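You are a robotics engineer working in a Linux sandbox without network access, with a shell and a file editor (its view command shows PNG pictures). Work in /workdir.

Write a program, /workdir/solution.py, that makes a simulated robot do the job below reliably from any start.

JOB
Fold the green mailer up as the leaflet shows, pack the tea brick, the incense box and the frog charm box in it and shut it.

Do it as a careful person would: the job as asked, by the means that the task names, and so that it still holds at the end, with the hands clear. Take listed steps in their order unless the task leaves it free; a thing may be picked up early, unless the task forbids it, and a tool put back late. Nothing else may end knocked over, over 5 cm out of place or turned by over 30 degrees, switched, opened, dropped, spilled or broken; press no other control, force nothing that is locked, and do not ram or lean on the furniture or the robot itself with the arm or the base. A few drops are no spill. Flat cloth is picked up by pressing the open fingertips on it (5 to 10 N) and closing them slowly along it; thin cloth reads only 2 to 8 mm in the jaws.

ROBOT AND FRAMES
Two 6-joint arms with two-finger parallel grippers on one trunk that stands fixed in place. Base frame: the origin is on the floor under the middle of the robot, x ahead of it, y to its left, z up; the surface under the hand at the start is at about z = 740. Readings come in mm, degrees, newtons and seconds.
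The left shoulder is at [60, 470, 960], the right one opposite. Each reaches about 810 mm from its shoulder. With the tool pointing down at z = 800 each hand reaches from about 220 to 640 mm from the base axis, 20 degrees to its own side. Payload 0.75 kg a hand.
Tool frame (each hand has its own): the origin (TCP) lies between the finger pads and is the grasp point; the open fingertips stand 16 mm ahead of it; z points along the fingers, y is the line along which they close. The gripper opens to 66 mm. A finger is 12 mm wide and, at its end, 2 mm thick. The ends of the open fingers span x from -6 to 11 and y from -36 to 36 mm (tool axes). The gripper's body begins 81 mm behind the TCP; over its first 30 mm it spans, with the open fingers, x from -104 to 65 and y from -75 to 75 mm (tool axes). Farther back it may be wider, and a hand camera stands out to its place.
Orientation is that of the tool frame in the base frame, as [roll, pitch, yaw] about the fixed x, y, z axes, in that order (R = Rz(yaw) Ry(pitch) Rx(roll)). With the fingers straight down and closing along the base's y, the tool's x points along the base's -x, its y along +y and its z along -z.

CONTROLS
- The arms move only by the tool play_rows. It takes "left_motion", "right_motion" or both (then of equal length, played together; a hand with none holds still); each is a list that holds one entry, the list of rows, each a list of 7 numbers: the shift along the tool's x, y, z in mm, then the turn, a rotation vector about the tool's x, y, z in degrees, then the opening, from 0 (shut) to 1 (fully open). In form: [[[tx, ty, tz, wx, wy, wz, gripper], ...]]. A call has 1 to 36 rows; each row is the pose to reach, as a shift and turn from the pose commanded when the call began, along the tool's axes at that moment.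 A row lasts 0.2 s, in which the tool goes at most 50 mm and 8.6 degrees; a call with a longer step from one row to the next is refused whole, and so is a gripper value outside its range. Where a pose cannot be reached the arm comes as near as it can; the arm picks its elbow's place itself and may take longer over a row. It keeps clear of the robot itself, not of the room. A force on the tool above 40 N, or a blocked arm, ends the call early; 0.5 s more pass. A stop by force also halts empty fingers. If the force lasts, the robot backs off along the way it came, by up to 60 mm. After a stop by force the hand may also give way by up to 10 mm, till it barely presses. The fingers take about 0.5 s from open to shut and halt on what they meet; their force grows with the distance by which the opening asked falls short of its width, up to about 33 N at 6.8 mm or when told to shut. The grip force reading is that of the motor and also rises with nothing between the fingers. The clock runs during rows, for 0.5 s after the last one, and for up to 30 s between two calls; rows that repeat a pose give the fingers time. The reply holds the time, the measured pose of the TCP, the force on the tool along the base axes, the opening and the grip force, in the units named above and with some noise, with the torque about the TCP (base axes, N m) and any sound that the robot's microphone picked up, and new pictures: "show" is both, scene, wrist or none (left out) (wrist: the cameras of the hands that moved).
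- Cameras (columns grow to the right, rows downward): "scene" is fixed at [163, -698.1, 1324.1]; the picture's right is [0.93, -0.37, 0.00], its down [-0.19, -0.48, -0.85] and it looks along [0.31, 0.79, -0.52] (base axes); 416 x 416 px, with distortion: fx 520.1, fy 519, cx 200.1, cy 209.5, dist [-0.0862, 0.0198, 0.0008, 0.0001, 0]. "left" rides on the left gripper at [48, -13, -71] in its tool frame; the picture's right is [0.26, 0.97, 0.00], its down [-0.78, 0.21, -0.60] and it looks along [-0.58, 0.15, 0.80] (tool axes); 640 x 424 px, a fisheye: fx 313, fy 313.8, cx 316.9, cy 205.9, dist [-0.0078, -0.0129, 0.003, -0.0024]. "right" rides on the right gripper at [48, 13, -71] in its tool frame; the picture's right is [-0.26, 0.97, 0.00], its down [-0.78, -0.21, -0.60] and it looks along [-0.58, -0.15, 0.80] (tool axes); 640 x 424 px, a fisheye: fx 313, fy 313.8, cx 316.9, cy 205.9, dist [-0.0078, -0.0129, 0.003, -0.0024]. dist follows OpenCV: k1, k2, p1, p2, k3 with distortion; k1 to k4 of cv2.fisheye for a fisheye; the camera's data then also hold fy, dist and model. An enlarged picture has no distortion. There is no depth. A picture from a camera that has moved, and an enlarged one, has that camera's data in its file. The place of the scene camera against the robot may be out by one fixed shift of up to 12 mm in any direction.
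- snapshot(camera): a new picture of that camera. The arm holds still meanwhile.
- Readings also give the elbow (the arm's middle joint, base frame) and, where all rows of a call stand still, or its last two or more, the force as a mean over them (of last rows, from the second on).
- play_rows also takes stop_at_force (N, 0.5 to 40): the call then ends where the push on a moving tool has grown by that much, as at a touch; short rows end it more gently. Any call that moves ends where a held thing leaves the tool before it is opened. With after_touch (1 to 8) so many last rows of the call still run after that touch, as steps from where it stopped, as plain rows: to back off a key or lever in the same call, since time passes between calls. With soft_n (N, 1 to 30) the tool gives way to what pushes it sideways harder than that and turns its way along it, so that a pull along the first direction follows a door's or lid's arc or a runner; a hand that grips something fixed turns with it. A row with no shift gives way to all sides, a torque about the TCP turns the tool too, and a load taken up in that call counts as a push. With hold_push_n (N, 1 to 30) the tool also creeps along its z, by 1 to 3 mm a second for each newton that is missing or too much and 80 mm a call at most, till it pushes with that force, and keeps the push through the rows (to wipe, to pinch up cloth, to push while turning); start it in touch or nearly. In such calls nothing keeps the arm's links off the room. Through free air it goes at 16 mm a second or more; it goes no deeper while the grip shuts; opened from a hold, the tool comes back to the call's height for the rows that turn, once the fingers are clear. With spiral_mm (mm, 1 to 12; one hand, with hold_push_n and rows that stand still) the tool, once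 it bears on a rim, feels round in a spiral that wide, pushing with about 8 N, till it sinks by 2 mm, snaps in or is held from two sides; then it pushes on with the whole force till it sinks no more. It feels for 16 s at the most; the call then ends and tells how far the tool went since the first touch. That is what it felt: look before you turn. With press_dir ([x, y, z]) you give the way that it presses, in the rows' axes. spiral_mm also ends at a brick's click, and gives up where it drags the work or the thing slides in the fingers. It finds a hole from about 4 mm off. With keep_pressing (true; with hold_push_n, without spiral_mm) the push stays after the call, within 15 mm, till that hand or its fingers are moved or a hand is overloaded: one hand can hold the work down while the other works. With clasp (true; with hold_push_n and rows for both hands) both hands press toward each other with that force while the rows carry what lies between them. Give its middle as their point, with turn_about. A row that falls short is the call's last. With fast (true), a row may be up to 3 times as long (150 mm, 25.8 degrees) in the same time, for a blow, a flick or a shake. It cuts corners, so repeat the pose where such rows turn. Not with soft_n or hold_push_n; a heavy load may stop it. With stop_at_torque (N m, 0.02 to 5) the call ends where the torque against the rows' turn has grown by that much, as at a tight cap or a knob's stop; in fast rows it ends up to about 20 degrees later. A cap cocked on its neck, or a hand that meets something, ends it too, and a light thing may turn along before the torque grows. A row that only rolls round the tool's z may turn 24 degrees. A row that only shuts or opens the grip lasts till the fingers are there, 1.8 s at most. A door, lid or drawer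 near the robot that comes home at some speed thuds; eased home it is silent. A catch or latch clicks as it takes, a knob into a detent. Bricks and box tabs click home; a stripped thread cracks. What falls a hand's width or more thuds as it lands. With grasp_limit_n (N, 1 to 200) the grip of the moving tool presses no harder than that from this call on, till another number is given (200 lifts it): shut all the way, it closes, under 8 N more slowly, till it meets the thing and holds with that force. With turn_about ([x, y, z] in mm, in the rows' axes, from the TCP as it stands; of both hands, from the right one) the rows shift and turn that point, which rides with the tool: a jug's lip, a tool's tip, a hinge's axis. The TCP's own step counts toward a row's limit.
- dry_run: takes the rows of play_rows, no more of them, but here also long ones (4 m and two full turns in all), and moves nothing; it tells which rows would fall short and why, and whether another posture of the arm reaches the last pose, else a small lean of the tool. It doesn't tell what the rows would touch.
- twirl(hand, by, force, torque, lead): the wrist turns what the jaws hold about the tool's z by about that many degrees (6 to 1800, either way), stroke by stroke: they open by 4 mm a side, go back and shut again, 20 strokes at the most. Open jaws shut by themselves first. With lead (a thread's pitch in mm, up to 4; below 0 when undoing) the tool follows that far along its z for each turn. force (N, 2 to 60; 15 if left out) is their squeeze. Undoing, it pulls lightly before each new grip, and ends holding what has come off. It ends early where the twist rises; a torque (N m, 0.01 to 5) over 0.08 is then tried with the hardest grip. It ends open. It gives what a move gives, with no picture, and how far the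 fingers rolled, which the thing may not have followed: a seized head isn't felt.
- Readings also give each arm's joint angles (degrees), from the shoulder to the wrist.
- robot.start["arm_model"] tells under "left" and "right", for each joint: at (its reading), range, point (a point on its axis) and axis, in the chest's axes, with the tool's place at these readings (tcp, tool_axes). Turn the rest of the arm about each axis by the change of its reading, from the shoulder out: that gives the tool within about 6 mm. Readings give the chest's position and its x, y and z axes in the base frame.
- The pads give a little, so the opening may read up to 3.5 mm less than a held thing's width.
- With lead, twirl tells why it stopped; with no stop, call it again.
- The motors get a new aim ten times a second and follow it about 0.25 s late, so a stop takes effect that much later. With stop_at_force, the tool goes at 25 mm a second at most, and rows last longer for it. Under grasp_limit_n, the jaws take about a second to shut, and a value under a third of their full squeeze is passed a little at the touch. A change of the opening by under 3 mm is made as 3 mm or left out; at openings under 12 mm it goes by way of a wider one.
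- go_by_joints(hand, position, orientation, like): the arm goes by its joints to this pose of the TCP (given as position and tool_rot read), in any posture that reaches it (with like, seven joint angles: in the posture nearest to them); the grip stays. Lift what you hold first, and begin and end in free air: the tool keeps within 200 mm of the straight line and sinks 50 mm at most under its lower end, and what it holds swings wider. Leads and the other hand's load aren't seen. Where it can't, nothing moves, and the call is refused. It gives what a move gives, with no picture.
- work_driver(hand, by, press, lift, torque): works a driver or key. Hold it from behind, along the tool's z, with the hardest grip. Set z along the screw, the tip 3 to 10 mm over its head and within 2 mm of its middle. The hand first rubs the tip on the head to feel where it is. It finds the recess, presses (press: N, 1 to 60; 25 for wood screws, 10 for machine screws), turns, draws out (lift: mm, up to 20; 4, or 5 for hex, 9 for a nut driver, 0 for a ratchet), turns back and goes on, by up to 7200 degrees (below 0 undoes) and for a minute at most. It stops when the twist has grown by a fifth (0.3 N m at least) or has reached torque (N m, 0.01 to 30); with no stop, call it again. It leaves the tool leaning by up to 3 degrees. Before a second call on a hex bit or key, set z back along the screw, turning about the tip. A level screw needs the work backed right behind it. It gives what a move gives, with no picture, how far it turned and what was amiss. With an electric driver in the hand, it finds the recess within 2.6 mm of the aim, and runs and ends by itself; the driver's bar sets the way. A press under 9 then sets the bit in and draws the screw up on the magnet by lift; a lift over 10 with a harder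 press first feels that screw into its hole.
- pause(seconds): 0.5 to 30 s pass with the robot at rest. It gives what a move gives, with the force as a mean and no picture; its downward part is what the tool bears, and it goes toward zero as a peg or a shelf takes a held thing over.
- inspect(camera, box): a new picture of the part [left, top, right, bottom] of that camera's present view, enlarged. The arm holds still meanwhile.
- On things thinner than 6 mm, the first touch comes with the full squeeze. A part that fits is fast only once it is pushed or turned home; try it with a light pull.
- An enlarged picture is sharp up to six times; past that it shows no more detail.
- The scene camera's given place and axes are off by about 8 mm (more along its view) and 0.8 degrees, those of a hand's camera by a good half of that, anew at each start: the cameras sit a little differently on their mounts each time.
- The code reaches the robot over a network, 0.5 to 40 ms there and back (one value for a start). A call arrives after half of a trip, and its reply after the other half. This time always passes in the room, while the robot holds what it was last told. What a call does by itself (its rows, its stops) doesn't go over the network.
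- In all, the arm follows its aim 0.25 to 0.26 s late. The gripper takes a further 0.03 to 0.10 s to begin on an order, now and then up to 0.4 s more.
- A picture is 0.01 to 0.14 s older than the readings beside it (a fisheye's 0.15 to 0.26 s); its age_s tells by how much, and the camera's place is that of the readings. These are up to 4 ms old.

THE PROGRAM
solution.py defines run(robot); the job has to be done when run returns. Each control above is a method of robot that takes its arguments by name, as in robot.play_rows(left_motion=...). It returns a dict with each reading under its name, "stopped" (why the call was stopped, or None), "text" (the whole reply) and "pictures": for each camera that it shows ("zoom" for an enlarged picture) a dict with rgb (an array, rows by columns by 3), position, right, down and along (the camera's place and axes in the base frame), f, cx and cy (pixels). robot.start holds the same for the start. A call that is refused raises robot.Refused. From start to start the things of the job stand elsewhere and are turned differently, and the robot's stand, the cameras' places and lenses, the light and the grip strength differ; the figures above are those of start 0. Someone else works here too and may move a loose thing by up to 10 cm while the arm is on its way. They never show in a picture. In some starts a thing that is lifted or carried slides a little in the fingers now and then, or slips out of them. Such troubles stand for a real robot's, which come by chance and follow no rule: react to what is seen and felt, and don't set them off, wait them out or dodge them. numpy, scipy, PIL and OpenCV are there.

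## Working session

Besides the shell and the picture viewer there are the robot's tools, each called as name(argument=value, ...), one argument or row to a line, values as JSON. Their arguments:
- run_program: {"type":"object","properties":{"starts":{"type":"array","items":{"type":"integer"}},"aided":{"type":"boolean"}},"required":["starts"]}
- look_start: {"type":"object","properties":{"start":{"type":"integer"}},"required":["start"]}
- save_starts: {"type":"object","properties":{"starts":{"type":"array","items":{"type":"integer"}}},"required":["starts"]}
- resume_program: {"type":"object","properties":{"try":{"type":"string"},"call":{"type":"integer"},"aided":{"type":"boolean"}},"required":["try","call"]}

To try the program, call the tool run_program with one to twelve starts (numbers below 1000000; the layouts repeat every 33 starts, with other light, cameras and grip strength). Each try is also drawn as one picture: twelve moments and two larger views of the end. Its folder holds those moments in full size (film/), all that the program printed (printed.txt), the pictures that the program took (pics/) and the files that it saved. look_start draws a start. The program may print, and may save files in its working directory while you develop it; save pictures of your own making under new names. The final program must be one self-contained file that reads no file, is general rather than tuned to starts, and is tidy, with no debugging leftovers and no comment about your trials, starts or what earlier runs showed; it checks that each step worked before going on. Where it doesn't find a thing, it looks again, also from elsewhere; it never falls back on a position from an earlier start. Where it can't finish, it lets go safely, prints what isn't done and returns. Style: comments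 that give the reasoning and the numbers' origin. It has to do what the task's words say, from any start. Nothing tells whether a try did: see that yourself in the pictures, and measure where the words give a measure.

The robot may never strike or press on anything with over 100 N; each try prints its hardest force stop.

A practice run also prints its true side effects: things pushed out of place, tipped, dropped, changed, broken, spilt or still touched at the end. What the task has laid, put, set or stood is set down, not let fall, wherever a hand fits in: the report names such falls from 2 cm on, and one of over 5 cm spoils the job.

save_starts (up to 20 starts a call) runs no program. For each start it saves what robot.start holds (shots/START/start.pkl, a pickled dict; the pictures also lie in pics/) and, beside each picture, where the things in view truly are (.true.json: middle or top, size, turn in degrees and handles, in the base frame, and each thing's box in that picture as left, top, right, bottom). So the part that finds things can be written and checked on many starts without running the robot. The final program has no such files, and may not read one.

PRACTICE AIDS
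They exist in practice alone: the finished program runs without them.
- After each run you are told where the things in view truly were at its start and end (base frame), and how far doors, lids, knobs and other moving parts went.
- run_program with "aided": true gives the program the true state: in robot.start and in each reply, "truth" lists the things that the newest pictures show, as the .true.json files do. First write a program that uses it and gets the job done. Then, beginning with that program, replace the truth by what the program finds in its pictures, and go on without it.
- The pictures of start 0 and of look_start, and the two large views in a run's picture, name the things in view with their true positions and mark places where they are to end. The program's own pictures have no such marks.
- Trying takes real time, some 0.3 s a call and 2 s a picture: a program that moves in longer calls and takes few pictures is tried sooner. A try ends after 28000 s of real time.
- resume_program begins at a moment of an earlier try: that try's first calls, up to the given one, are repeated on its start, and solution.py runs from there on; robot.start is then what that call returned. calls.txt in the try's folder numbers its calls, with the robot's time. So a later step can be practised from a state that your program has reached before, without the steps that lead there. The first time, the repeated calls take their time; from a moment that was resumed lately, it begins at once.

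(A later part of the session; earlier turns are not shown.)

```bash
cd /workdir/src && ls -la && wc -l *.py && cat mk.sh && cat e_move.py
```

```text
total 132
drwxr-xr-x  2 agent agent  4096 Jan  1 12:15 .
drwxr-xr-x 10 agent agent  4096 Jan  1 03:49 ..
-rw-r--r--  1 agent agent  1519 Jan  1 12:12 a_math.py
-rw-r--r--  1 agent agent  8553 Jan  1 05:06 b_arm.py
-rw-r--r--  1 agent agent  5468 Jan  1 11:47 c_card.py
-rw-r--r--  1 agent agent  9019 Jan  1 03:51 d_see.py
-rw-r--r--  1 agent agent  1671 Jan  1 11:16 dry.py
-rw-r--r--  1 agent agent 13971 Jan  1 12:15 e_move.py
-rw-r--r--  1 agent agent  1361 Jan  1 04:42 f_job.py
-rw-r--r--  1 agent agent 26302 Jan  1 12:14 g_fold.py
-rw-r--r--  1 agent agent  4543 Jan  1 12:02 lib.py
-rwxr-xr-x  1 agent agent   675 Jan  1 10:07 mk.sh
-rw-r--r--  1 agent agent   188 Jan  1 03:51 t1.py
-rw-r--r--  1 agent agent   365 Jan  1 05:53 t2.py
-rw-r--r--  1 agent agent   653 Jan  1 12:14 t3.py
-rw-r--r--  1 agent agent   874 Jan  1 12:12 t4.py
-rw-r--r--  1 agent agent  5285 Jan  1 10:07 z_dev.py
   71 a_math.py
  154 b_arm.py
  117 c_card.py
  174 d_see.py
   30 dry.py
  266 e_move.py
   29 f_job.py
  482 g_fold.py
   58 lib.py
    4 t1.py
    8 t2.py
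   15 t3.py
   14 t4.py
   73 z_dev.py
 1495 total
#!/bin/bash
# mk.sh trial.py  (ST=run/name embeds the marked states of those runs);  mk.sh alone builds the final program
cd /workdir/src; cat [a-y]_*.py > ../solution.py
if [ -n "$1" ]; then
  if [ -n "$ST" ]; then python3 - >> ../solution.py <<PY
import glob,sys,os
run,name='$ST'.split('/'); F=[f for r in run.split(',') for f in sorted(glob.glob(f'/workdir/runs/{r}*/state_{name}.pkl'))]
print('STATE=',[open(f,'rb').read() for f in F])
for f in F: d=os.path.dirname(f); print(os.path.basename(d),[l.strip() for l in open(d+'/marks.txt') if l.split()[0]==name],file=sys.stderr)
PY
  fi
  cat z_dev.py lib.py "$@" >> ../solution.py
fi
python3 -m py_compile ../solution.py
# ---------------------------------------------------------------------------------------------------------------
# Moving the hands

class Pose:
    """A hand's pose in the mailer's frame: the point midway between the fingertips, the tool's axes, the opening
    (0 to 1) and the force that the hand is to exert."""

    def __init__(self, at, axes, grip=0., push=NONE):
        self.at, self.axes, self.grip, self.push = np.array(at, float), axes, grip, np.array(push, float)

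    def moved(self, step=NONE, **changes):
        return Pose(**{**vars(self), 'at': self.at + step, **changes})

    def turned(self, point, vector):
        spin = turn(vector)
        return Pose(point + spin @ (self.at - point), spin @ self.axes, self.grip, self.push)


def finger_at(point, axes, toward, grip=1., push=NONE):
    """The pose that puts the end of one finger's pad at `point`: the finger that the other lies `toward` from."""
    return Pose(point + axes[:, 1] * np.sign(axes[:, 1] @ toward) * 33 * grip, axes, grip, push)


class Hands:
    """Moves the two hands. Poses are written for the left hand and side; face(-1) mirrors them for the right."""

    PARK = vec(5, -25, 125, 0, 75, 0)  # joints: folded up high over the arm's own side
    PACE = vec(2.2, 2.2, 1.6, .9, 1, .8) / 6  # rows per degree of each joint: about 25 mm a row at the hand

    def __init__(self, robot):
        self.robot = robot
        self.arms = {1: Arm(robot.start, 'left'), -1: Arm(robot.start, 'right')}
        self.mailer, self.things = None, {}
        self.face(1)

    def face(self, side):
        self.side, self.mirror = side, np.diag([1., side, 1.])
        self.own, self.other = self.arms[side], self.arms[-side]

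    def call(self, control, **arguments):
        reply = getattr(self.robot, control)(**arguments)
        for arm in self.arms.values():
            arm.read(reply)
        return reply

    def photo(self, arm):
        picture = developed(self.call('snapshot', camera=arm.name)['pictures'][arm.name])
        return arm, arm.q.copy(), picture

    @property
    def frame(self):
        return rz(self.mailer.yaw) @ self.mirror

    def to_base(self, pose):
        axes = self.frame @ pose.axes @ self.mirror
        return self.mailer.origin + self.frame @ pose.at - axes @ TIP, axes

    def pose_of(self, arm, q):
        tcp, axes = arm.pose(q)
        return Pose(self.frame.T @ (tcp + axes @ TIP - self.mailer.origin), self.frame.T @ axes @ self.mirror,
                    arm.grip, self.frame.T @ arm.push)

    def where(self, arm):
        return self.pose_of(arm, arm.q)

    def aim(self, arm):
        return self.pose_of(arm, arm.goal)

    def by_joints(self, arm, q):
        tcp, axes = arm.chain(q)[:2]
        self.call('go_by_joints', hand=arm.name, position=tcp.tolist(), like=np.insert(q, 2, 0).tolist(),
                  orientation=Rotation.from_matrix(axes).as_euler('xyz', degrees=True).tolist())
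        arm.sent, arm.goal, arm.push = q, arm.q.copy(), NONE

    def anchor(self, arm):
        """Rows count from the pose last commanded; a move by joints to where the arm stands makes that known."""
        self.by_joints(arm, arm.q.copy())

    def track(self, arm, poses, speed=15, spin=5, q=None):
        """Rows (joints, opening, force) along straight lines through the poses, from the arm's goal or from q."""
        last, q = (self.aim(arm), arm.goal) if q is None else (poses[0], q)
        rows = []
        for pose in poses:
            change = turn_of(last.axes.T @ pose.axes)
            for k in steps(0, 1, 1 / max(1, norm(pose.at - last.at) / speed, norm(change) / spin)):
                between = Pose(last.at + k * (pose.at - last.at), last.axes @ turn(k * change))
                nearby = [p for p in arm.postures(*self.to_base(between)) if np.abs(p - q).max() < 45]
                if not nearby:
                    raise Trouble(f'the {arm.name} hand cannot reach {between.at.round()}')
                q = nearby[0]
                rows.append((q, last.grip + k * (pose.grip - last.grip),
                             self.frame @ (last.push + k * (pose.push - last.push))))
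            last = pose
        return rows

    def play(self, tracks, slips=True, **options):
        """Plays rows for one or both arms ({arm: rows}), after checking that the hands miss each other."""
        count = max(map(len, tracks.values())) + 3  # the last rows let the arms settle
        tracks = {arm: rows + rows[-1:] * (count - len(rows)) for arm, rows in tracks.items()}
        for k in range(count - 3):
            states = [tracks[arm][k] if arm in tracks else (arm.goal, arm.grip) for arm in self.arms.values()]
            left, right = [(*arm.pose(state[0]), state[1]) for arm, state in zip(self.arms.values(), states)]
            if hand_distance(*left, hand_points(*right)) < 3:
                raise Trouble('the hands would meet')
        commands = {}
        for arm, rows in tracks.items():
            commands[arm], since, heading, still = [(arm.sent, arm.grip)], arm.goal.copy(), np.zeros(6), 0
            for q, grip, arm.push in rows:
                # Friction opposes the way that each joint goes. At rest it fades, and a lead kept up against it
                # would turn into some 10 N on whatever the hand touches.
                still = still + 1 if np.allclose(q, arm.goal, atol=1e-3) else 0
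                went = np.abs(q - since) > .05
                heading[went], since[went], arm.goal = np.sign(q - since)[went], q[went], q
                heading *= still < 2
                commands[arm].append((arm.command(q, heading), grip))
        # A row may go 50 mm and 8.6 degrees; longer ones are split, for both arms alike.
        rows = {arm: [] for arm in tracks}
        for k in range(count):
            ends = [(*arm.chain(c[k][0])[:2], *arm.chain(c[k + 1][0])[:2]) for arm, c in commands.items()]
            parts = max(1, *(max(norm(b - a) / 45, norm(turn_of(m.T @ n)) / 8) for a, m, b, n in ends))
            for arm, c in commands.items():
                rows[arm] += [(c[k][0] + s * (c[k + 1][0] - c[k][0]), c[k + 1][1]) for s in steps(0, 1, 1 / parts)]
        first, count = 0, len(rows[arm])
        while first < count:
            motions = {}
            for arm in rows:
                start, axes = arm.chain(arm.sent)[:2]
                motion = []
                for arm.sent, arm.grip in rows[arm][first:first + 36]:
                    tcp, tool = arm.chain(arm.sent)[:2]
                    motion.append(np.r_[axes.T @ (tcp - start), turn_of(axes.T @ tool), np.clip(arm.grip, 0, 1)].tolist())
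                motions[arm.name + '_motion'] = [motion]
            reply = self.call('play_rows', **motions, **options)
            slipped = re.search(r'row (\d+).*held thing left', reply['text'])
            first += int(slipped[1]) if slipped else 36
            if slipped and slips:
                # Card that gives way between the fingers counts as a lost grasp; the rows then count from the reading.
                for arm in rows:
                    arm.sent = arm.q.copy()
                first = min(first, count - 1)
            elif reply['stopped'] or 'short' in reply['text']:
                for arm in self.arms.values():
                    self.anchor(arm)
                raise Trouble(f'a move was cut short: {reply["stopped"] or "out of reach"}')

    def go(self, arm, *poses, speed=15, spin=5, **options):
        self.play({arm: self.track(arm, poses, speed, spin)}, **options)

    def go_both(self, own, other, speed=15, spin=5):
        self.play({arm: self.track(arm, poses, speed, spin) for arm, poses in ((self.own, own), (self.other, other))})

    def obstacles(self, arm, without=()):
        """Points on all that the arm has to miss: the mailer, the other things and the other arm."""
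        other = self.arms[-arm.sign]
        elbow, wrist = other.chain(other.goal)[2][2:4]
        clouds = [hand_points(*other.pose(other.goal), other.grip), *self.things.values()]
        clouds += [np.linspace(elbow, wrist, 15) + 30 * way for way in (X, -X, UP, -UP)]
        return np.vstack(clouds + ([self.mailer.cloud(without)] if self.mailer else []))

    def room(self, arm, q, grip, cloud):
        """The hand's distance from the nearest obstacle, the deck and the table."""
        tcp, axes = arm.pose(q)
        points = hand_points(tcp, axes, grip)
        return min(hand_distance(tcp, axes, grip, cloud), deck_distance(points) - 8, points[:, 2].min() - TABLE)

    def route(self, arm, goal, grips):
        """Joints, a row apart, that lead to the goal through free air. Two trees of ways are grown from the two ends
        toward random postures till they meet; then corners are cut. Only near a tight end may the way be tight."""
        cloud, ends, dice = self.obstacles(arm), (arm.goal, goal), np.random.default_rng(0)
        rooms = [self.room(arm, end, grip, cloud) for end, grip in zip(ends, grips)]

        def rows_apart(a, b):
            return np.abs((b - a) * self.PACE).max(-1)

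        def leg(a, b):
            """The part of the straight way that is free, and whether that is all of it."""
            way = [a + k * (b - a) for k in steps(0, 1, 1 / max(rows_apart(a, b), 1))]
            for k, q in enumerate(way):
                spans = [rows_apart(q, end) for end in ends]
                need = min(25, *(.7 * room + 2.5 * max(span - 1, 0) for room, span in zip(rooms, spans)))
                grip = grips[np.argmin(spans)] if min(spans) < 3 else max(grips)
                if arm.margin(q) < 1 or q[2] - arm.kink < 15 or self.room(arm, q, grip, cloud) < need:
                    return way[:k], False
            return way, True

        def grow(tree, target):
            way = tree[np.argmin(rows_apart(np.array([way[-1] for way in tree]), target))]
            more, whole = leg(way[-1], target)
            tree += [way + more[:k + 1] for k in range(len(more))]
            return way + more, whole

        trees = [[[end]] for end in ends]
        for k in range(600):
            near = (ends[k % 2], self.PARK)[k % 6 > 3]
            first, _ = grow(trees[k % 2], near + dice.normal(size=6) * (k > 1) * dice.uniform(1, 12) / self.PACE)
            second, met = grow(trees[1 - k % 2], first[-1])
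            if met:
                rest, way = (first + second[-2::-1])[::1 - 2 * (k % 2)], [arm.goal]
                while len(rest) > 1:
                    cuts = ((n, *leg(rest[0], rest[n])) for n in range(len(rest) - 1, 1, -2))
                    n, more, _ = next((cut for cut in cuts if cut[2]), (1, rest[1:2], True))
                    way, rest = way + more, rest[n:]
                return way[1:]
        raise Trouble(f'no free way for the {arm.name} hand')

    def swing(self, arm, q, grip):
        """Goes to the joints q through free air."""
        way, jump = self.route(arm, q, (arm.grip, grip)), False
        grips = np.interp(range(len(way)), (min(2, len(way) / 2 - 2), max(len(way) - 4, len(way) / 2 - 1)), (arm.grip, grip))
        # Rows cannot take the wrist through its stretched posture, so those parts are done by joints.
        for stretched, part in itertools.groupby(zip(way, grips, [NONE] * len(way)), key=lambda row: abs(row[0][4]) < 15):
            part = list(part)
            if jump:
                self.by_joints(arm, part[0][0])
            if not stretched:
                self.play({arm: part})
            jump = stretched

    def rehearse(self, arm, poses):
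        """The best posture for a stroke: degrees to spare along it, and its rows."""
        best = (0, None)
        for q in arm.postures(*self.to_base(poses[0])):
            try:
                rows = self.track(arm, poses, 25, 10, q)
            except Trouble:
                continue
            best = max(best, (min(arm.ease(row[0]) for row in rows), rows), key=lambda option: option[0])
        return best

    def approach(self, arm, poses):
        """Goes to the first of the poses, in the posture that suits the whole stroke."""
        ease, rows = self.rehearse(arm, poses)
        if ease < 15:
            raise Trouble(f'the {arm.name} hand cannot make its stroke')
        self.swing(arm, rows[0][0], poses[0].grip)

    def park(self, arm):
        self.swing(arm, self.PARK, arm.grip)

    def sweep(self, arm, poses):
        """Points on all that the hand passes through in a stroke."""
        rows = self.rehearse(arm, poses)[1]
        if not rows:
            raise Trouble(f'the {arm.name} hand cannot make its stroke')
        points = np.vstack([hand_points(*arm.pose(q), grip) for q, grip, _ in rows])
        return points[np.unique(np.floor(points / 11), axis=0, return_index=True)[1]]

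    def free_poses(self, arm, points, hand, card):
        """Poses of the shut hand on any of the points, the best first: easy, upright, and well clear of the clouds
        of the other hand (the robot itself refuses to come within some 20 mm) and of the card."""
        options = []
        for yaw, lean, way in itertools.product(range(0, 360, 30), (0, 12, 24, 34, 42), range(0, 360, 30)):
            axes = upright(yaw, lean * cos(way), lean * sin(way))
            for rank, point in enumerate(points if lean or not way else []):
                pose = Pose(vec(*point, CARD), axes)
                at = self.to_base(pose)
                ease = max(map(arm.ease, arm.postures(*at)), default=0)
                body = BODY_POINTS @ at[1].T + at[0]
                if ease < 22 or deck_distance(body) < 22 or body[:, 2].min() < TABLE + 22:
                    continue
                room = min(hand_distance(*at, 0, card), 16)
                room = min(room, hand_distance(*at, 0, hand) - 14) if room > 5 else 0
                if room > 5:
                    options.append((room + .2 * min(ease, 40) - .1 * lean - 2 * rank, pose))
        return [pose for _, pose in sorted(options, key=lambda option: -option[0])]
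```

```bash
cd /workdir/src && cat g_fold.py
```

```text
    # -- Helpers for all steps. Panels are named as for the left side: 1 is the own side, -1 the other.

    def key(self, name):
        return name if isinstance(name, str) else (name[0], name[1] * self.side)

    def fold(self, name):
        return self.mailer.folds[self.key(name)]

    def expect(self, changes):
        self.mailer = self.mailer.changed({self.key(name): value for name, value in changes.items()})

    def placed(self, name, changes=()):
        return folded({**{panel: self.fold(panel) for panel in PANELS}, **dict(changes)})[name]

    def spot(self, name, point, changes=()):
        """Where a point of the flat blank's panel is, with the given creases changed."""
        axes, shift = self.placed(name, changes)
        return axes @ point + shift

    def riding(self, name, pose, changes=()):
        """A pose given against the flat blank's panel, carried along with it."""
        axes, shift = self.placed(name, changes)
        return Pose(axes @ pose.at + shift, axes @ pose.axes, pose.grip, axes @ pose.push)

    def standing(self):
        """Points on whatever stands up from the table."""
        cloud = np.vstack([self.mailer.cloud(), *self.things.values()])
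        return cloud[cloud[:, 2] > TABLE + 8]

    def lift_off(self, arm, step=None):
        """Takes the force off, then the hand away: back along its fingers, unless told otherwise."""
        pose = self.aim(arm).moved(push=NONE)
        step = -50 * pose.axes[:, 2] if step is None else step
        self.go(arm, pose)
        self.go(arm, pose.moved(step / 5), pose.moved(step), speed=10)

    def pin(self, points, stroke, shapes=(), force=24, stay=False):
        """The other hand pins the blank to the table, at one of the points where it is clear of the own hand's
        stroke and of the shapes that the card will take."""
        card = np.vstack([self.standing(), *(self.shaped(shape).cloud() for shape in shapes)])
        card, hand = card[card[:, 2] > TABLE + 8], self.sweep(self.own, stroke)
        held = self.aim(self.other)
        if held.push.any() and any(norm(held.at[:2] - point) < 12 for point in points):
            if hand_distance(*self.to_base(held), 0, card) > 6 and hand_distance(*self.to_base(held), 0, hand) > 22:
                return
        for arm in self.arms.values():
            if arm.push.any():
                self.lift_off(arm)
        if not stay:
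            self.stand_back(self.own)
        for pose in self.free_poses(self.other, points, hand, card)[:40]:
            down = [pose.moved(-height * pose.axes[:, 2]) for height in (50, 12, 0)]
            if self.is_free(self.other, down, 4):
                self.report('pin', pose.at, pose.axes[:, 2])
                self.approach(self.other, down)
                self.go(self.other, down[1], speed=10)
                self.go(self.other, down[2], speed=2)
                self.press(self.other, force)
                return
        raise Trouble('no place to hold the blank')

    def press(self, arm, force):
        """Leans on what lies under the hand."""
        arm.goal = arm.q.copy()
        self.play({arm: [(arm.goal, arm.grip, -k * force * UP) for k in (.5, 1)]})
        if abs(arm.force[2] - force) > 4:
            self.play({arm: [(arm.goal, arm.grip, arm.push + np.clip(arm.force[2] - force, -8, 8) * UP)]})
        self.report('press', (self.frame.T @ arm.force).round())

    def is_free(self, arm, stroke, need=6):
        """Whether the arm can make the stroke at ease, and without touching anything that stands."""
        ease, rows = self.rehearse(arm, stroke)
        cloud = self.obstacles(arm)
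        cloud = cloud[cloud[:, 2] > TABLE + 8]
        return ease > 15 and all(hand_distance(*arm.pose(q), grip, cloud) > need for q, grip, _ in rows)

    def stand_back(self, arm):
        self.swing(arm, vec(25, -5, 105, 0, 65, 0), arm.grip)

    def hands_off(self):
        for arm in self.arms.values():
            if arm.push.any():
                self.lift_off(arm)
        for arm in self.arms.values():
            self.stand_back(arm)

    def slide(self, x, y, yaw):
        """Both hands press on the blank and slide it to a new place."""
        self.hands_off()
        self.face(1)
        step, spin = self.frame.T @ (vec(x, y, TABLE) - self.mailer.origin), wrap(yaw - self.mailer.yaw)
        shares = np.r_[0, steps(0, 1, 1 / max(norm(step) / 8, abs(spin) / 2.5, 1))]
        flat, strokes = self.fold('back') < 5, []
        places = [(0, 115), (40, 115), (85, 115), (170, 115)] if flat else [(0, 175), (0, 150), (0, 50), (0, 10)]
        for arm in (self.own, self.other):
            options, cloud = [], self.obstacles(arm)
            cloud = cloud[cloud[:, 2] > TABLE + 8]
            for (along, out), look, lean, ahead in itertools.product(places, range(0, 360, 30), (0, 12, 24), (0, -12)):
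                axes = upright(look, ahead, lean * arm.sign)
                stroke = [Pose(rz(spin * k) @ vec(along, out * arm.sign, CARD + 1) + step * k,
                               rz(-self.mailer.yaw if flat else spin * k) @ axes) for k in shares]
                moments = [self.to_base(stroke[k]) for k in (0, len(stroke) // 2, -1)]
                room = min(28, *(max(map(arm.ease, arm.postures(*at)), default=0) for at in moments))
                if room > 15:
                    room = min(room, hand_distance(*moments[0], 0, cloud) + 12,
                               *(deck_distance(hand_points(*at, 0)) for at in moments))
                if room > 15:
                    options.append((room - along / 100 + out / 100 + flat * lean / 10, stroke))
            for _, stroke in sorted(options, key=lambda option: -option[0]):
                path = [stroke[0].moved(-60 * stroke[0].axes[:, 2]), *stroke]
                if self.rehearse(arm, path)[0] > 15 and self.is_free(arm, path[:2], 3):
                    break
            else:
                raise Trouble('the blank lies out of reach')
            strokes.append(stroke)
            self.approach(arm, path)
        self.go_both(*([s[0].moved(-9 * s[0].axes[:, 2])] for s in strokes), speed=10)
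        self.go_both(*([s[0].moved(-2 * UP), s[0].moved(push=-13 * UP)] for s in strokes), speed=2)
        # The table's friction would hold the soft arms back: it is fed forward.
        self.go_both(*([b.moved(push=arm.push + 5 * (b.at - a.at) / max(norm(b.at - a.at), 1)) for a, b in zip(s, s[1:])]
                       for s, arm in zip(strokes, self.arms.values())))
        self.go_both(*([s[-1].moved(push=-6 * UP), s[-1], s[-1], s[-1].moved(-60 * s[-1].axes[:, 2])] for s in strokes), speed=8)
        self.mailer = self.mailer.changed({'x': x, 'y': y, 'yaw': yaw})

    # -- Folding panels that lie flat

    def choose(self, arm, strokes, without=None, avoid=np.zeros((0, 3))):
        """Of the named strokes, the one that leaves the arm most room: at its joints, from deck and table, and
        from what stands of the mailer, save the panels in `without`."""
        cloud = np.zeros((0, 3)) if without is None else self.mailer.cloud([self.key(name) for name in without])
        cloud = cloud[cloud[:, 2] > TABLE + 8]

        def room(stroke):
            ease, rows = self.rehearse(arm, stroke)
            for q, grip, _ in (rows or [])[::2]:
                points = hand_points(*arm.pose(q), grip)
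                ease = min(ease, deck_distance(points) + 5, points[-len(BODY_POINTS):, 2].min() - TABLE + 10,
                           hand_distance(*arm.pose(q), grip, cloud) + 12,
                           hand_distance(*arm.pose(q), grip, avoid) - 8)
            return ease
        scores = {stance: min(room(stroke), 32) - abs(stance[1]) / 5 for stance, stroke in strokes.items()}
        self.report('choose', max(scores, key=scores.get), max(scores.values()))
        return max(scores, key=scores.get)

    def shaped(self, shape):
        return self.mailer.changed({self.key(name): fold for name, fold in shape.items()})

    def poke(self, arm, moments, avoid=(), grip=0):
        """Poses of the fingertips at the moments (point, shape of the mailer), in the one stance that leaves most
        room: from the card, but for the last 25 mm of the fingers, and from deck, table and the joints' stops."""
        others = np.vstack([np.zeros((0, 3)), *avoid, *self.things.values()])
        clouds = []
        for point, shape in moments:
            cloud = self.shaped(shape).cloud()
            clouds.append(cloud[np.linalg.norm(cloud - self.mailer.origin - self.frame @ point, axis=1) > 25])
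        best = (0, None)
        for lean, way, look in itertools.product((0, 15, 30, 42, 54, 66, 78), range(0, 360, 20), range(0, 360, 30)):
            axes = rz(way) @ upright(look, lean)
            if any(axes[:, 2] @ (b - a) < .15 * norm(b - a) for (a, _), (b, _) in zip(moments, moments[1:])):
                continue
            poses = [Pose(point, axes, grip) for point, _ in moments]
            poses.insert(0, poses[0].moved(-50 * axes[:, 2]))
            score = 30 - lean / 30
            for pose, cloud in zip(poses[::-1], clouds[::-1] + clouds[:1]):
                tcp, _ = at = self.to_base(pose)
                score = min(score, max(map(arm.ease, arm.postures(*at)), default=0) - lean / 30)
                if score > best[0]:
                    points = hand_points(*at, grip)
                    score = min(score, deck_distance(points), points[-len(BODY_POINTS):, 2].min() - TABLE + 5,
                                3 * hand_distance(*at, grip, cloud) - lean / 30, hand_distance(*at, grip, others) - 10)
                if score <= best[0]:
                    break
            else:
                best = (score, poses, (lean, way, look))
        if not best[1]:
            raise Trouble(f'the {arm.name} hand has no room to work')
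        self.report('poke', arm.name, best[0], best[2])
        return best[1]

    def rim(self, flap, angle, height=0.):
        """The flap's edge, on its outer face, with the creases bent by `angle` in all."""
        changes = {name: self.fold(name) + give * min(angle / 10, 1) for name, give in flap.gives.items()}
        changes.update(dict.fromkeys(flap.creases, angle / len(flap.creases)))
        return self.spot(flap.panel, vec(*flap.edge, height), changes)

    def scoop(self, flap, top, hold, preload):
        """Lifts a flap that lies flat. One finger is set on the table beside its cut edge, and the jaws press it
        against that edge with a limited force, so that friction carries the edge up."""
        arm, way = self.own, flap.way

        def rise(angle):
            return self.rim(flap, angle, CARD / 2) - self.rim(flap, 0, CARD / 2)

        beside = vec(*flap.edge, 0) + 7 * way
        path = [60 * UP, NONE, rise(top / 2), rise(top), rise(top) + 40 * UP]
        strokes = {stance: [finger_at(beside + step, flap.tool(stance, 10), -way) for step in path]
                   for stance in itertools.product((90, -90), (0, 12, -12, 24, -24))}
        stroke = strokes[self.choose(arm, strokes)]
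        self.pin(hold, stroke, force=26)
        self.locate()
        self.approach(arm, stroke)
        self.go(arm, stroke[1].moved(12 * UP), speed=10)
        self.go(arm, stroke[1].moved(-UP), speed=2)
        self.press(arm, 8)
        # The leaning jaw climbs as it closes, and would slip off the top of the edge: it is kept pressed down.
        holder, start = self.aim(self.other), self.aim(arm).moved(grip=0)
        self.go(arm, *[start.moved(push=-10 * UP - 3 * way * k) for k in (0, 0, 0, .5, 1, 1, 1)], grasp_limit_n=3)
        start = start.moved(-(66 - arm.gap) / 2 * sin(10) * UP)
        # The table holds the blank with only a quarter of the holder's force, so the holder pushes back.
        self.go(self.other, holder.moved(push=holder.push + .6 * preload * way))
        self.go(arm, *[start.moved(push=-10 * UP - preload * way * k) for k in (.5, .75, 1, 1)], grasp_limit_n=.6 * preload)
        self.peek('loaded')
        lever = norm(rise(60))
        angles = np.cumsum(np.minimum(np.arange(60) / 2, 4)) * 57.3 / lever  # a gentle start, then 4 mm a row
        self.go(arm, *(start.moved(rise(a), push=min(a / 4, 2.5) * flap.along(a + 90) - preload * flap.along(a))
                       for a in [*angles[angles < top], top]))
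        self.peek('up')
        self.go_both([self.aim(arm).moved(push=NONE, grip=1)] * 3, [holder])
        self.go(arm, stroke[-1], speed=10, grasp_limit_n=200)
        self.bent(flap, top)

    def bent(self, flap, top):
        self.expect(dict.fromkeys(flap.creases, set_after(top / len(flap.creases))))
        self.report_view('rest')

    def behind(self, flap, look, angle, lean, depth, grip):
        """A finger behind the flap, its tip `depth` past the edge. Till the flap leans away from the finger, its
        edge bears on the finger's face: the pad, or with the jaws shut the flank, which tapers by 25 degrees."""
        face = 90 - lean + (0 if grip else 25)
        tip = self.rim(flap, angle) - depth * flap.along(max(face, angle))
        tip[2] = max(tip[2], 6)
        return finger_at(tip, flap.tool(look, lean), -flap.way, grip)

    def cam(self, flap, stance, angles, leans, depth, grip):
        """Poses that take a raised flap through the angles by its edge. `leans` pairs angles with the hand's lean."""
        poses = [self.behind(flap, stance, a, np.interp(a, *leans), depth, grip) for a in angles]
        start = poses[0].moved(10 * flap.way)
        return [start.moved(50 * UP), start, *poses]

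    def arc(self, flap, stance, keys, grip=0):
        """Poses of a fingertip on a flap's outer face, through keys of distance from the crease, angle and lean."""
        crease = PANELS[flap.creases[0]][2]
        hinge = vec(*flap.edge, CARD / 2) * (1 - np.abs(flap.way)) + crease * flap.way
        keys = np.array(keys, float)
        keys = [keys[0]] + [a + k * (b - a) for a, b in zip(keys, keys[1:]) for k in steps(0, 1, 5 / max(abs(b - a)[1], 5))]
        return [finger_at(hinge + radius * flap.along(angle) + 2.5 * flap.along(angle - 90), flap.tool(stance, lean),
                          -flap.way, grip) for radius, angle, lean in keys]

    def push_over(self, flap, hold, looks, stroke_for, force=0):
        """Bends a flap over with the stroke, in the stance that suits it best, pressing it down before the way back."""
        strokes = {stance: stroke_for(stance) for stance in itertools.product(looks, (0, 12, -12, 24, -24))}
        stance = self.choose(self.own, {stance: sum(parts, []) for stance, parts in strokes.items()})
        there, back = strokes[stance]
        shapes = [dict.fromkeys(flap.creases, a) for a in steps(0, 165 if force else 90, 15)]
        self.pin(hold, there + back, shapes)
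        self.locate()
        self.approach(self.own, there + back)
        self.go(self.own, *there, speed=12)
        self.peek('there')
        if force:
            for f in force:
                self.go(self.own, *[there[-1].moved(push=-k * f * UP) for k in (.8, 1, 1)])
                self.peek(f)
        self.go(self.own, *back, speed=12)
        self.expect(dict.fromkeys(flap.creases, 83))
        self.report_view('rest')

    def lift_by(self, flap, crease, top, holds, last_lean):
        """Pinches a raised flap and pulls the panels that it hangs on up by it, about `crease`."""
        arm, first = self.own, sum(map(self.fold, flap.creases)) - 10
        bent = {name: 80 / len(flap.creases) for name in flap.creases}
        parent, _, distance, _ = PANELS[flap.creases[0]]
        joint = vec(*flap.edge, CARD / 2) * (1 - np.abs(flap.way)) + distance * flap.way
        grasp = self.spot(flap.panel, vec(*flap.edge, CARD / 2) - 24 * flap.way, bent) - self.spot(parent, joint)
        shapes = [{crease: a, **{name: max(80 - a, 0) / len(flap.creases) for name in flap.creases}}
                  for a in [0, *steps(0, top, 5)]]

        def strokes(stance):
            grab = self.cam(flap, stance, [first, *steps(first, 80, 4)], [(30, 80), (22, 10)], 24, .7)
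            pull = []
            for shape in shapes:
                lean = np.interp(shape[crease], (0, top / 2, top), (10, 5, last_lean))
                spin = turn(np.cross(UP, flap.way) * (lean - 10))
                pull.append(Pose(self.spot(parent, joint, shape) + spin @ grasp, flap.tool(stance, lean)))
            return grab, pull
        options = {stance: strokes(stance) for stance in itertools.product((90, -90), (0, 12, -12, 24, -24))}
        grab, pull = options[self.choose(arm, {stance: a + b for stance, (a, b) in options.items()})]
        self.pin(holds[0], grab)
        self.approach(arm, grab + pull)
        self.go(arm, *grab[1:], speed=10)
        self.peek('cam')
        self.go(arm, *[finger_at(pull[0].at + 1.5 * flap.way, pull[0].axes, -flap.way, g) for g in (.6, .5, .4, .3, .2, .1, 0, 0)])
        self.expect(bent)
        self.peek('pinched')
        self.pin(holds[1], pull, shapes[::3], stay=True)
        self.go(arm, *pull, speed=12)
        self.peek('pulled')
        self.report_view('pulled')
        rest = pull[int(len(pull) * .6)]
        self.go(arm, *pull[:int(len(pull) * .6):-1], rest, rest.moved(grip=.8), rest.moved(grip=.8))
        self.go(arm, rest.moved(60 * UP, grip=.8))
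        self.expect({**dict.fromkeys(flap.creases, 15), crease: set_after(top)})
        self.report_view('rest')

    def fold_ear(self, wall, top):
        """Sweeps an ear in with the shut hand, which lies well over to pass under the lid's wing. The push ends low
        on the ear, where it has little leverage to bend the wall back."""
        arm, ear, way = self.own, (wall + ' ear', 1), PANELS[wall][1][0]
        self.locate()
        first = min(self.fold(ear) - 25, -35)

        def stroke_for(look, leans, headings):
            poses = []
            for angle in [first, *steps(first, top, 6)]:
                shape = {ear: angle, wall: np.interp(angle, (-10, 50, 100, 150), (self.fold(wall), 85, 78, 68))}
                point = vec(way * (WALL + np.interp(angle, (80, 140), (27, 15))), EAR + 33, -2)
                axes = upright(look, 0, np.interp(angle, (60, top), leans))
                poses.append(Pose(self.spot(ear, point, shape), rz(way * np.interp(angle, (0, 70, top), headings)) @ axes))
            leave = poses[:-int((top - 65) / 6):-1]
            return [poses[0].moved(-60 * poses[0].axes[:, 2]), *poses], leave + [leave[-1].moved(vec(0, 40, 40))]
        ends = [((55, 55), (-25, 0, 22))] if wall == 'back' else [((45, 35), (-8, 5, 25)), ((40, 25), (0, 15, 35))]
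        options = {(look, 0, *end): stroke_for(look, *end) for look in range(0, 360, 30) for end in ends}
        look = self.choose(arm, {look: a + b for look, (a, b) in options.items()}, ['front', 'back', ear])
        push, leave = options[look]
        self.pin(BASE_POINTS + [(0, -125)], push + leave)
        self.approach(arm, push + leave)
        self.go(arm, *push[:len(push) // 2], speed=10)
        self.peek('half')
        self.go(arm, *push[len(push) // 2:], speed=10)
        self.peek('in')
        self.report_view('in')
        self.go(arm, *leave)
        self.expect({ear: set_after(top)})
        self.report_view('rest')

    def hold_front(self, avoid):
        """The other hand pinches the front wall, stands it upright and bears down on it, which holds the whole box."""
        arm, first = self.other, self.fold('front')

        def stroke(look, aside, y):
            def at(angle, grip=0.):
                pose = Pose((-117.8 + 17, y, CARD / 2), ry(-90) @ upright(look, 0, aside), grip)
                return self.riding('front', pose, {'front': angle})
            enter = at(first, .45)
            return [enter.moved(-45 * enter.axes[:, 2]), enter, at(first), at(first)], [at(a) for a in steps(first - 1, 91, 3)]
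        options = {(look, 0, aside, y): stroke(look, aside, y)
                   for look in (90, -90) for aside, y in ((-25, -52), (-33, -48), (-40, -42), (-46, -35))}
        enter, pull = options[self.choose(arm, {k: a + b for k, (a, b) in options.items()}, ['front'], avoid)]
        self.approach(arm, enter + pull)
        self.go(arm, *enter, speed=10)
        self.go(arm, *pull, *[pull[-1].moved(push=-10 * UP)] * 2, speed=4)
        self.expect({'front': 91})
        self.peek('front held')

    def raise_strokes(self):
        """Poses that push the side's three panels up by their end, and come back."""
        keys = [('side', 1), ('top', 1), ('inner', 1)]
        flap, now = Flap(keys, ('inner', 1), (0, INNER_END)), vec(*map(self.fold, keys))
        path = [now + k * (vec(85, 22, 22) - now) * [k, 1, 1] for k in [0, *steps(0, 1, .04)]]

        def stroke(stance):
            poses = []
            for folds in path:
                lean = np.interp(sum(folds), (40, 140), (24, 15))
                tip = self.spot(flap.panel, vec(*flap.edge, 0), dict(zip(keys, folds)))
                tip = tip - 26 * flap.along(max(90 - lean, sum(folds)))
                grip = np.interp(sum(folds), (90, 120), (1, .5))
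                poses.append(finger_at(np.maximum(tip, (-99, 0, 7)), flap.tool(stance, lean), -Y, grip))
            start, away = poses[0].moved(22 * Y), poses[15].moved(15 * Y)
            return [start.moved(50 * UP), start, *poses, *poses[:15:-1], away, away.moved(60 * UP)]
        strokes = {stance: stroke(stance) for stance in itertools.product((90, -90), (0, 12, 24))}
        return strokes[self.choose(self.own, strokes, ['front', ('front ear', 1), ('back ear', 1), *keys])]

    def roll_strokes(self):
        """Poses that push the side wall up and its inner wall over and down, ending with one finger on each."""
        inner = ('inner', 1)
        side, curl = self.fold(('side', 1)), self.fold(('top', 1)) + self.fold(inner)

        def tip(side, curl, reach):
            return self.spot(inner, vec(0, INNER + reach, -1.5), {('side', 1): side, ('top', 1): curl / 2, inner: curl / 2})

        def tool(lean):
            return turn(-12 * Y) @ upright(180, 0, lean)
        poses = [finger_at(tip(side + k * (88 - side), curl + max(k, 0) * (50 - curl), 40) + 14 * (1 - k) * Y,
                           tool(10 + 10 * max(k, 0)), Y) for k in [-.25, *steps(-.25, 1, .1)]]
        for curl in steps(50, 176, 5):
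            point = tip(90, curl, np.interp(curl, (50, 100, 140, 180), (40, 36, 40, 44)))
            lean, outside = np.interp(curl, (80, 125), (20, 0)), SIDE + np.interp(curl, (85, 115), (25, 3))
            poses.append(finger_at(point, tool(lean), Y, min((outside - point[1]) / cos(lean) / 66, 1)))
        return [poses[0].moved(vec(0, 15, 50)), *poses]

    def make_side(self):
        arm, keys = self.own, [('side', 1), ('top', 1), ('inner', 1)]
        self.hands_off()
        self.locate()
        rise, low = self.raise_strokes(), self.mailer
        self.expect(dict(zip(keys, (42, 12, 17))))
        avoid = np.vstack([self.sweep(arm, rise), self.sweep(arm, self.roll_strokes())])
        self.mailer = low
        self.hold_front(avoid)
        self.locate()
        self.approach(arm, rise)
        self.go(arm, *rise, speed=12)
        self.expect(dict(zip(keys, (42, 12, 17))))
        self.peek('raised')
        self.mark(f'raised{self.side}')
        self.locate()
        roll = self.roll_strokes()
        self.approach(arm, roll)
        self.go(arm, *roll, speed=10)
        self.peek('over')
        self.go(arm, *[roll[-1].moved(grip=0)] * 3)
        self.peek('squeezed')
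        self.go(arm, *[roll[-1].moved(grip=.5)] * 3)
        self.peek('open')
        self.lift_off(arm, 90 * UP)
        self.expect({('side', 1): 90, ('top', 1): 75, ('inner', 1): 105})
        self.peek('lifted')
        self.mark(f'lifted{self.side}')
        self.locate()
        top = Pose((0, 83, 70), turn(-12 * Y) @ upright(180, 0, 8))
        self.approach(arm, [top.moved(40 * UP), top])
        self.go(arm, top.moved(10 * UP))
        self.go(arm, top, speed=2)
        for force in (8, 16):
            self.go(arm, *[top.moved(push=-force * UP)] * 2)
            self.peek(force)
        self.lift_off(arm)
        self.expect({('top', 1): 88, ('inner', 1): 92})
        held = self.aim(self.other).moved(push=NONE)
        self.go(self.other, held, held, *[held.moved(grip=.45)] * 3)
        self.lift_off(self.other)
        self.report_view('side')

    def raise_back(self):
        flap = Flap(['back'], 'back', (LID, -35))
        first = self.fold('back') - 5
        over = [(56, first, 62), (56, 75, 56), (56, 100, 35), (58, 135, 10), (59, 158, 0)]

        def stroke(stance):
            poses = self.arc(flap, stance, over)
            away = [poses[0].moved(vec(90, 0, 30)), poses[0].moved(vec(40, 0, 0))]
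            return away + poses, poses[::-1] + away[::-1]
        self.push_over(flap, [(0, -145), (0, -152)], (0, 20, -20, 45, -45, 90, -90), stroke, (16, 23, 29))

    def raise_front(self):
        flap = Flap(['front'], 'front', (-117.8, -55))
        first = self.fold('front') - 10

        def stroke(stance):
            leans = [(60, 110, 135, 165), (12, 18, 28, 35)]
            lift = self.cam(flap, stance, [first, *steps(first, first + 12, 2), *steps(first + 12, 100, 4)], leans, 14, 1)
            over = [(54, 104, 18), (57, 135, 28), (58, 158, 35)]
            back = self.arc(flap, stance, over[::-1] + [(54, 70, 18)], .45)
            return lift + self.arc(flap, stance, over, .45), back + [back[-1].moved(60 * UP)]
        self.push_over(flap, [(0, -145), (10, -152)], (90, -90), stroke, (16, 23, 29))

    def stand_back_wall(self):
        first = self.fold('back') - 12

        def stroke(stance):
            axes = rz(-28) @ upright(stance[0], 0, 60 + stance[1] / 2)
            poses = [Pose(self.spot(('wing', 1), vec(WALL + 112, 116, -2), {'back': a}), axes) for a in [first, *steps(first, 96, 4)]]
            return [poses[0].moved(-50 * axes[:, 2]), *poses], [poses[-6], poses[-6].moved(-50 * axes[:, 2])]
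        self.push_over(Flap(['back'], 'back', (LID, 0)), BASE_POINTS + [(0, -125)], range(0, 360, 30), stroke)

    def mark(self, tag):
        pass

    def peek(self, tag):
        pass

    def report(self, *words):
        pass

    def report_view(self, tag):
        pass

    def locate(self):
        pass
```

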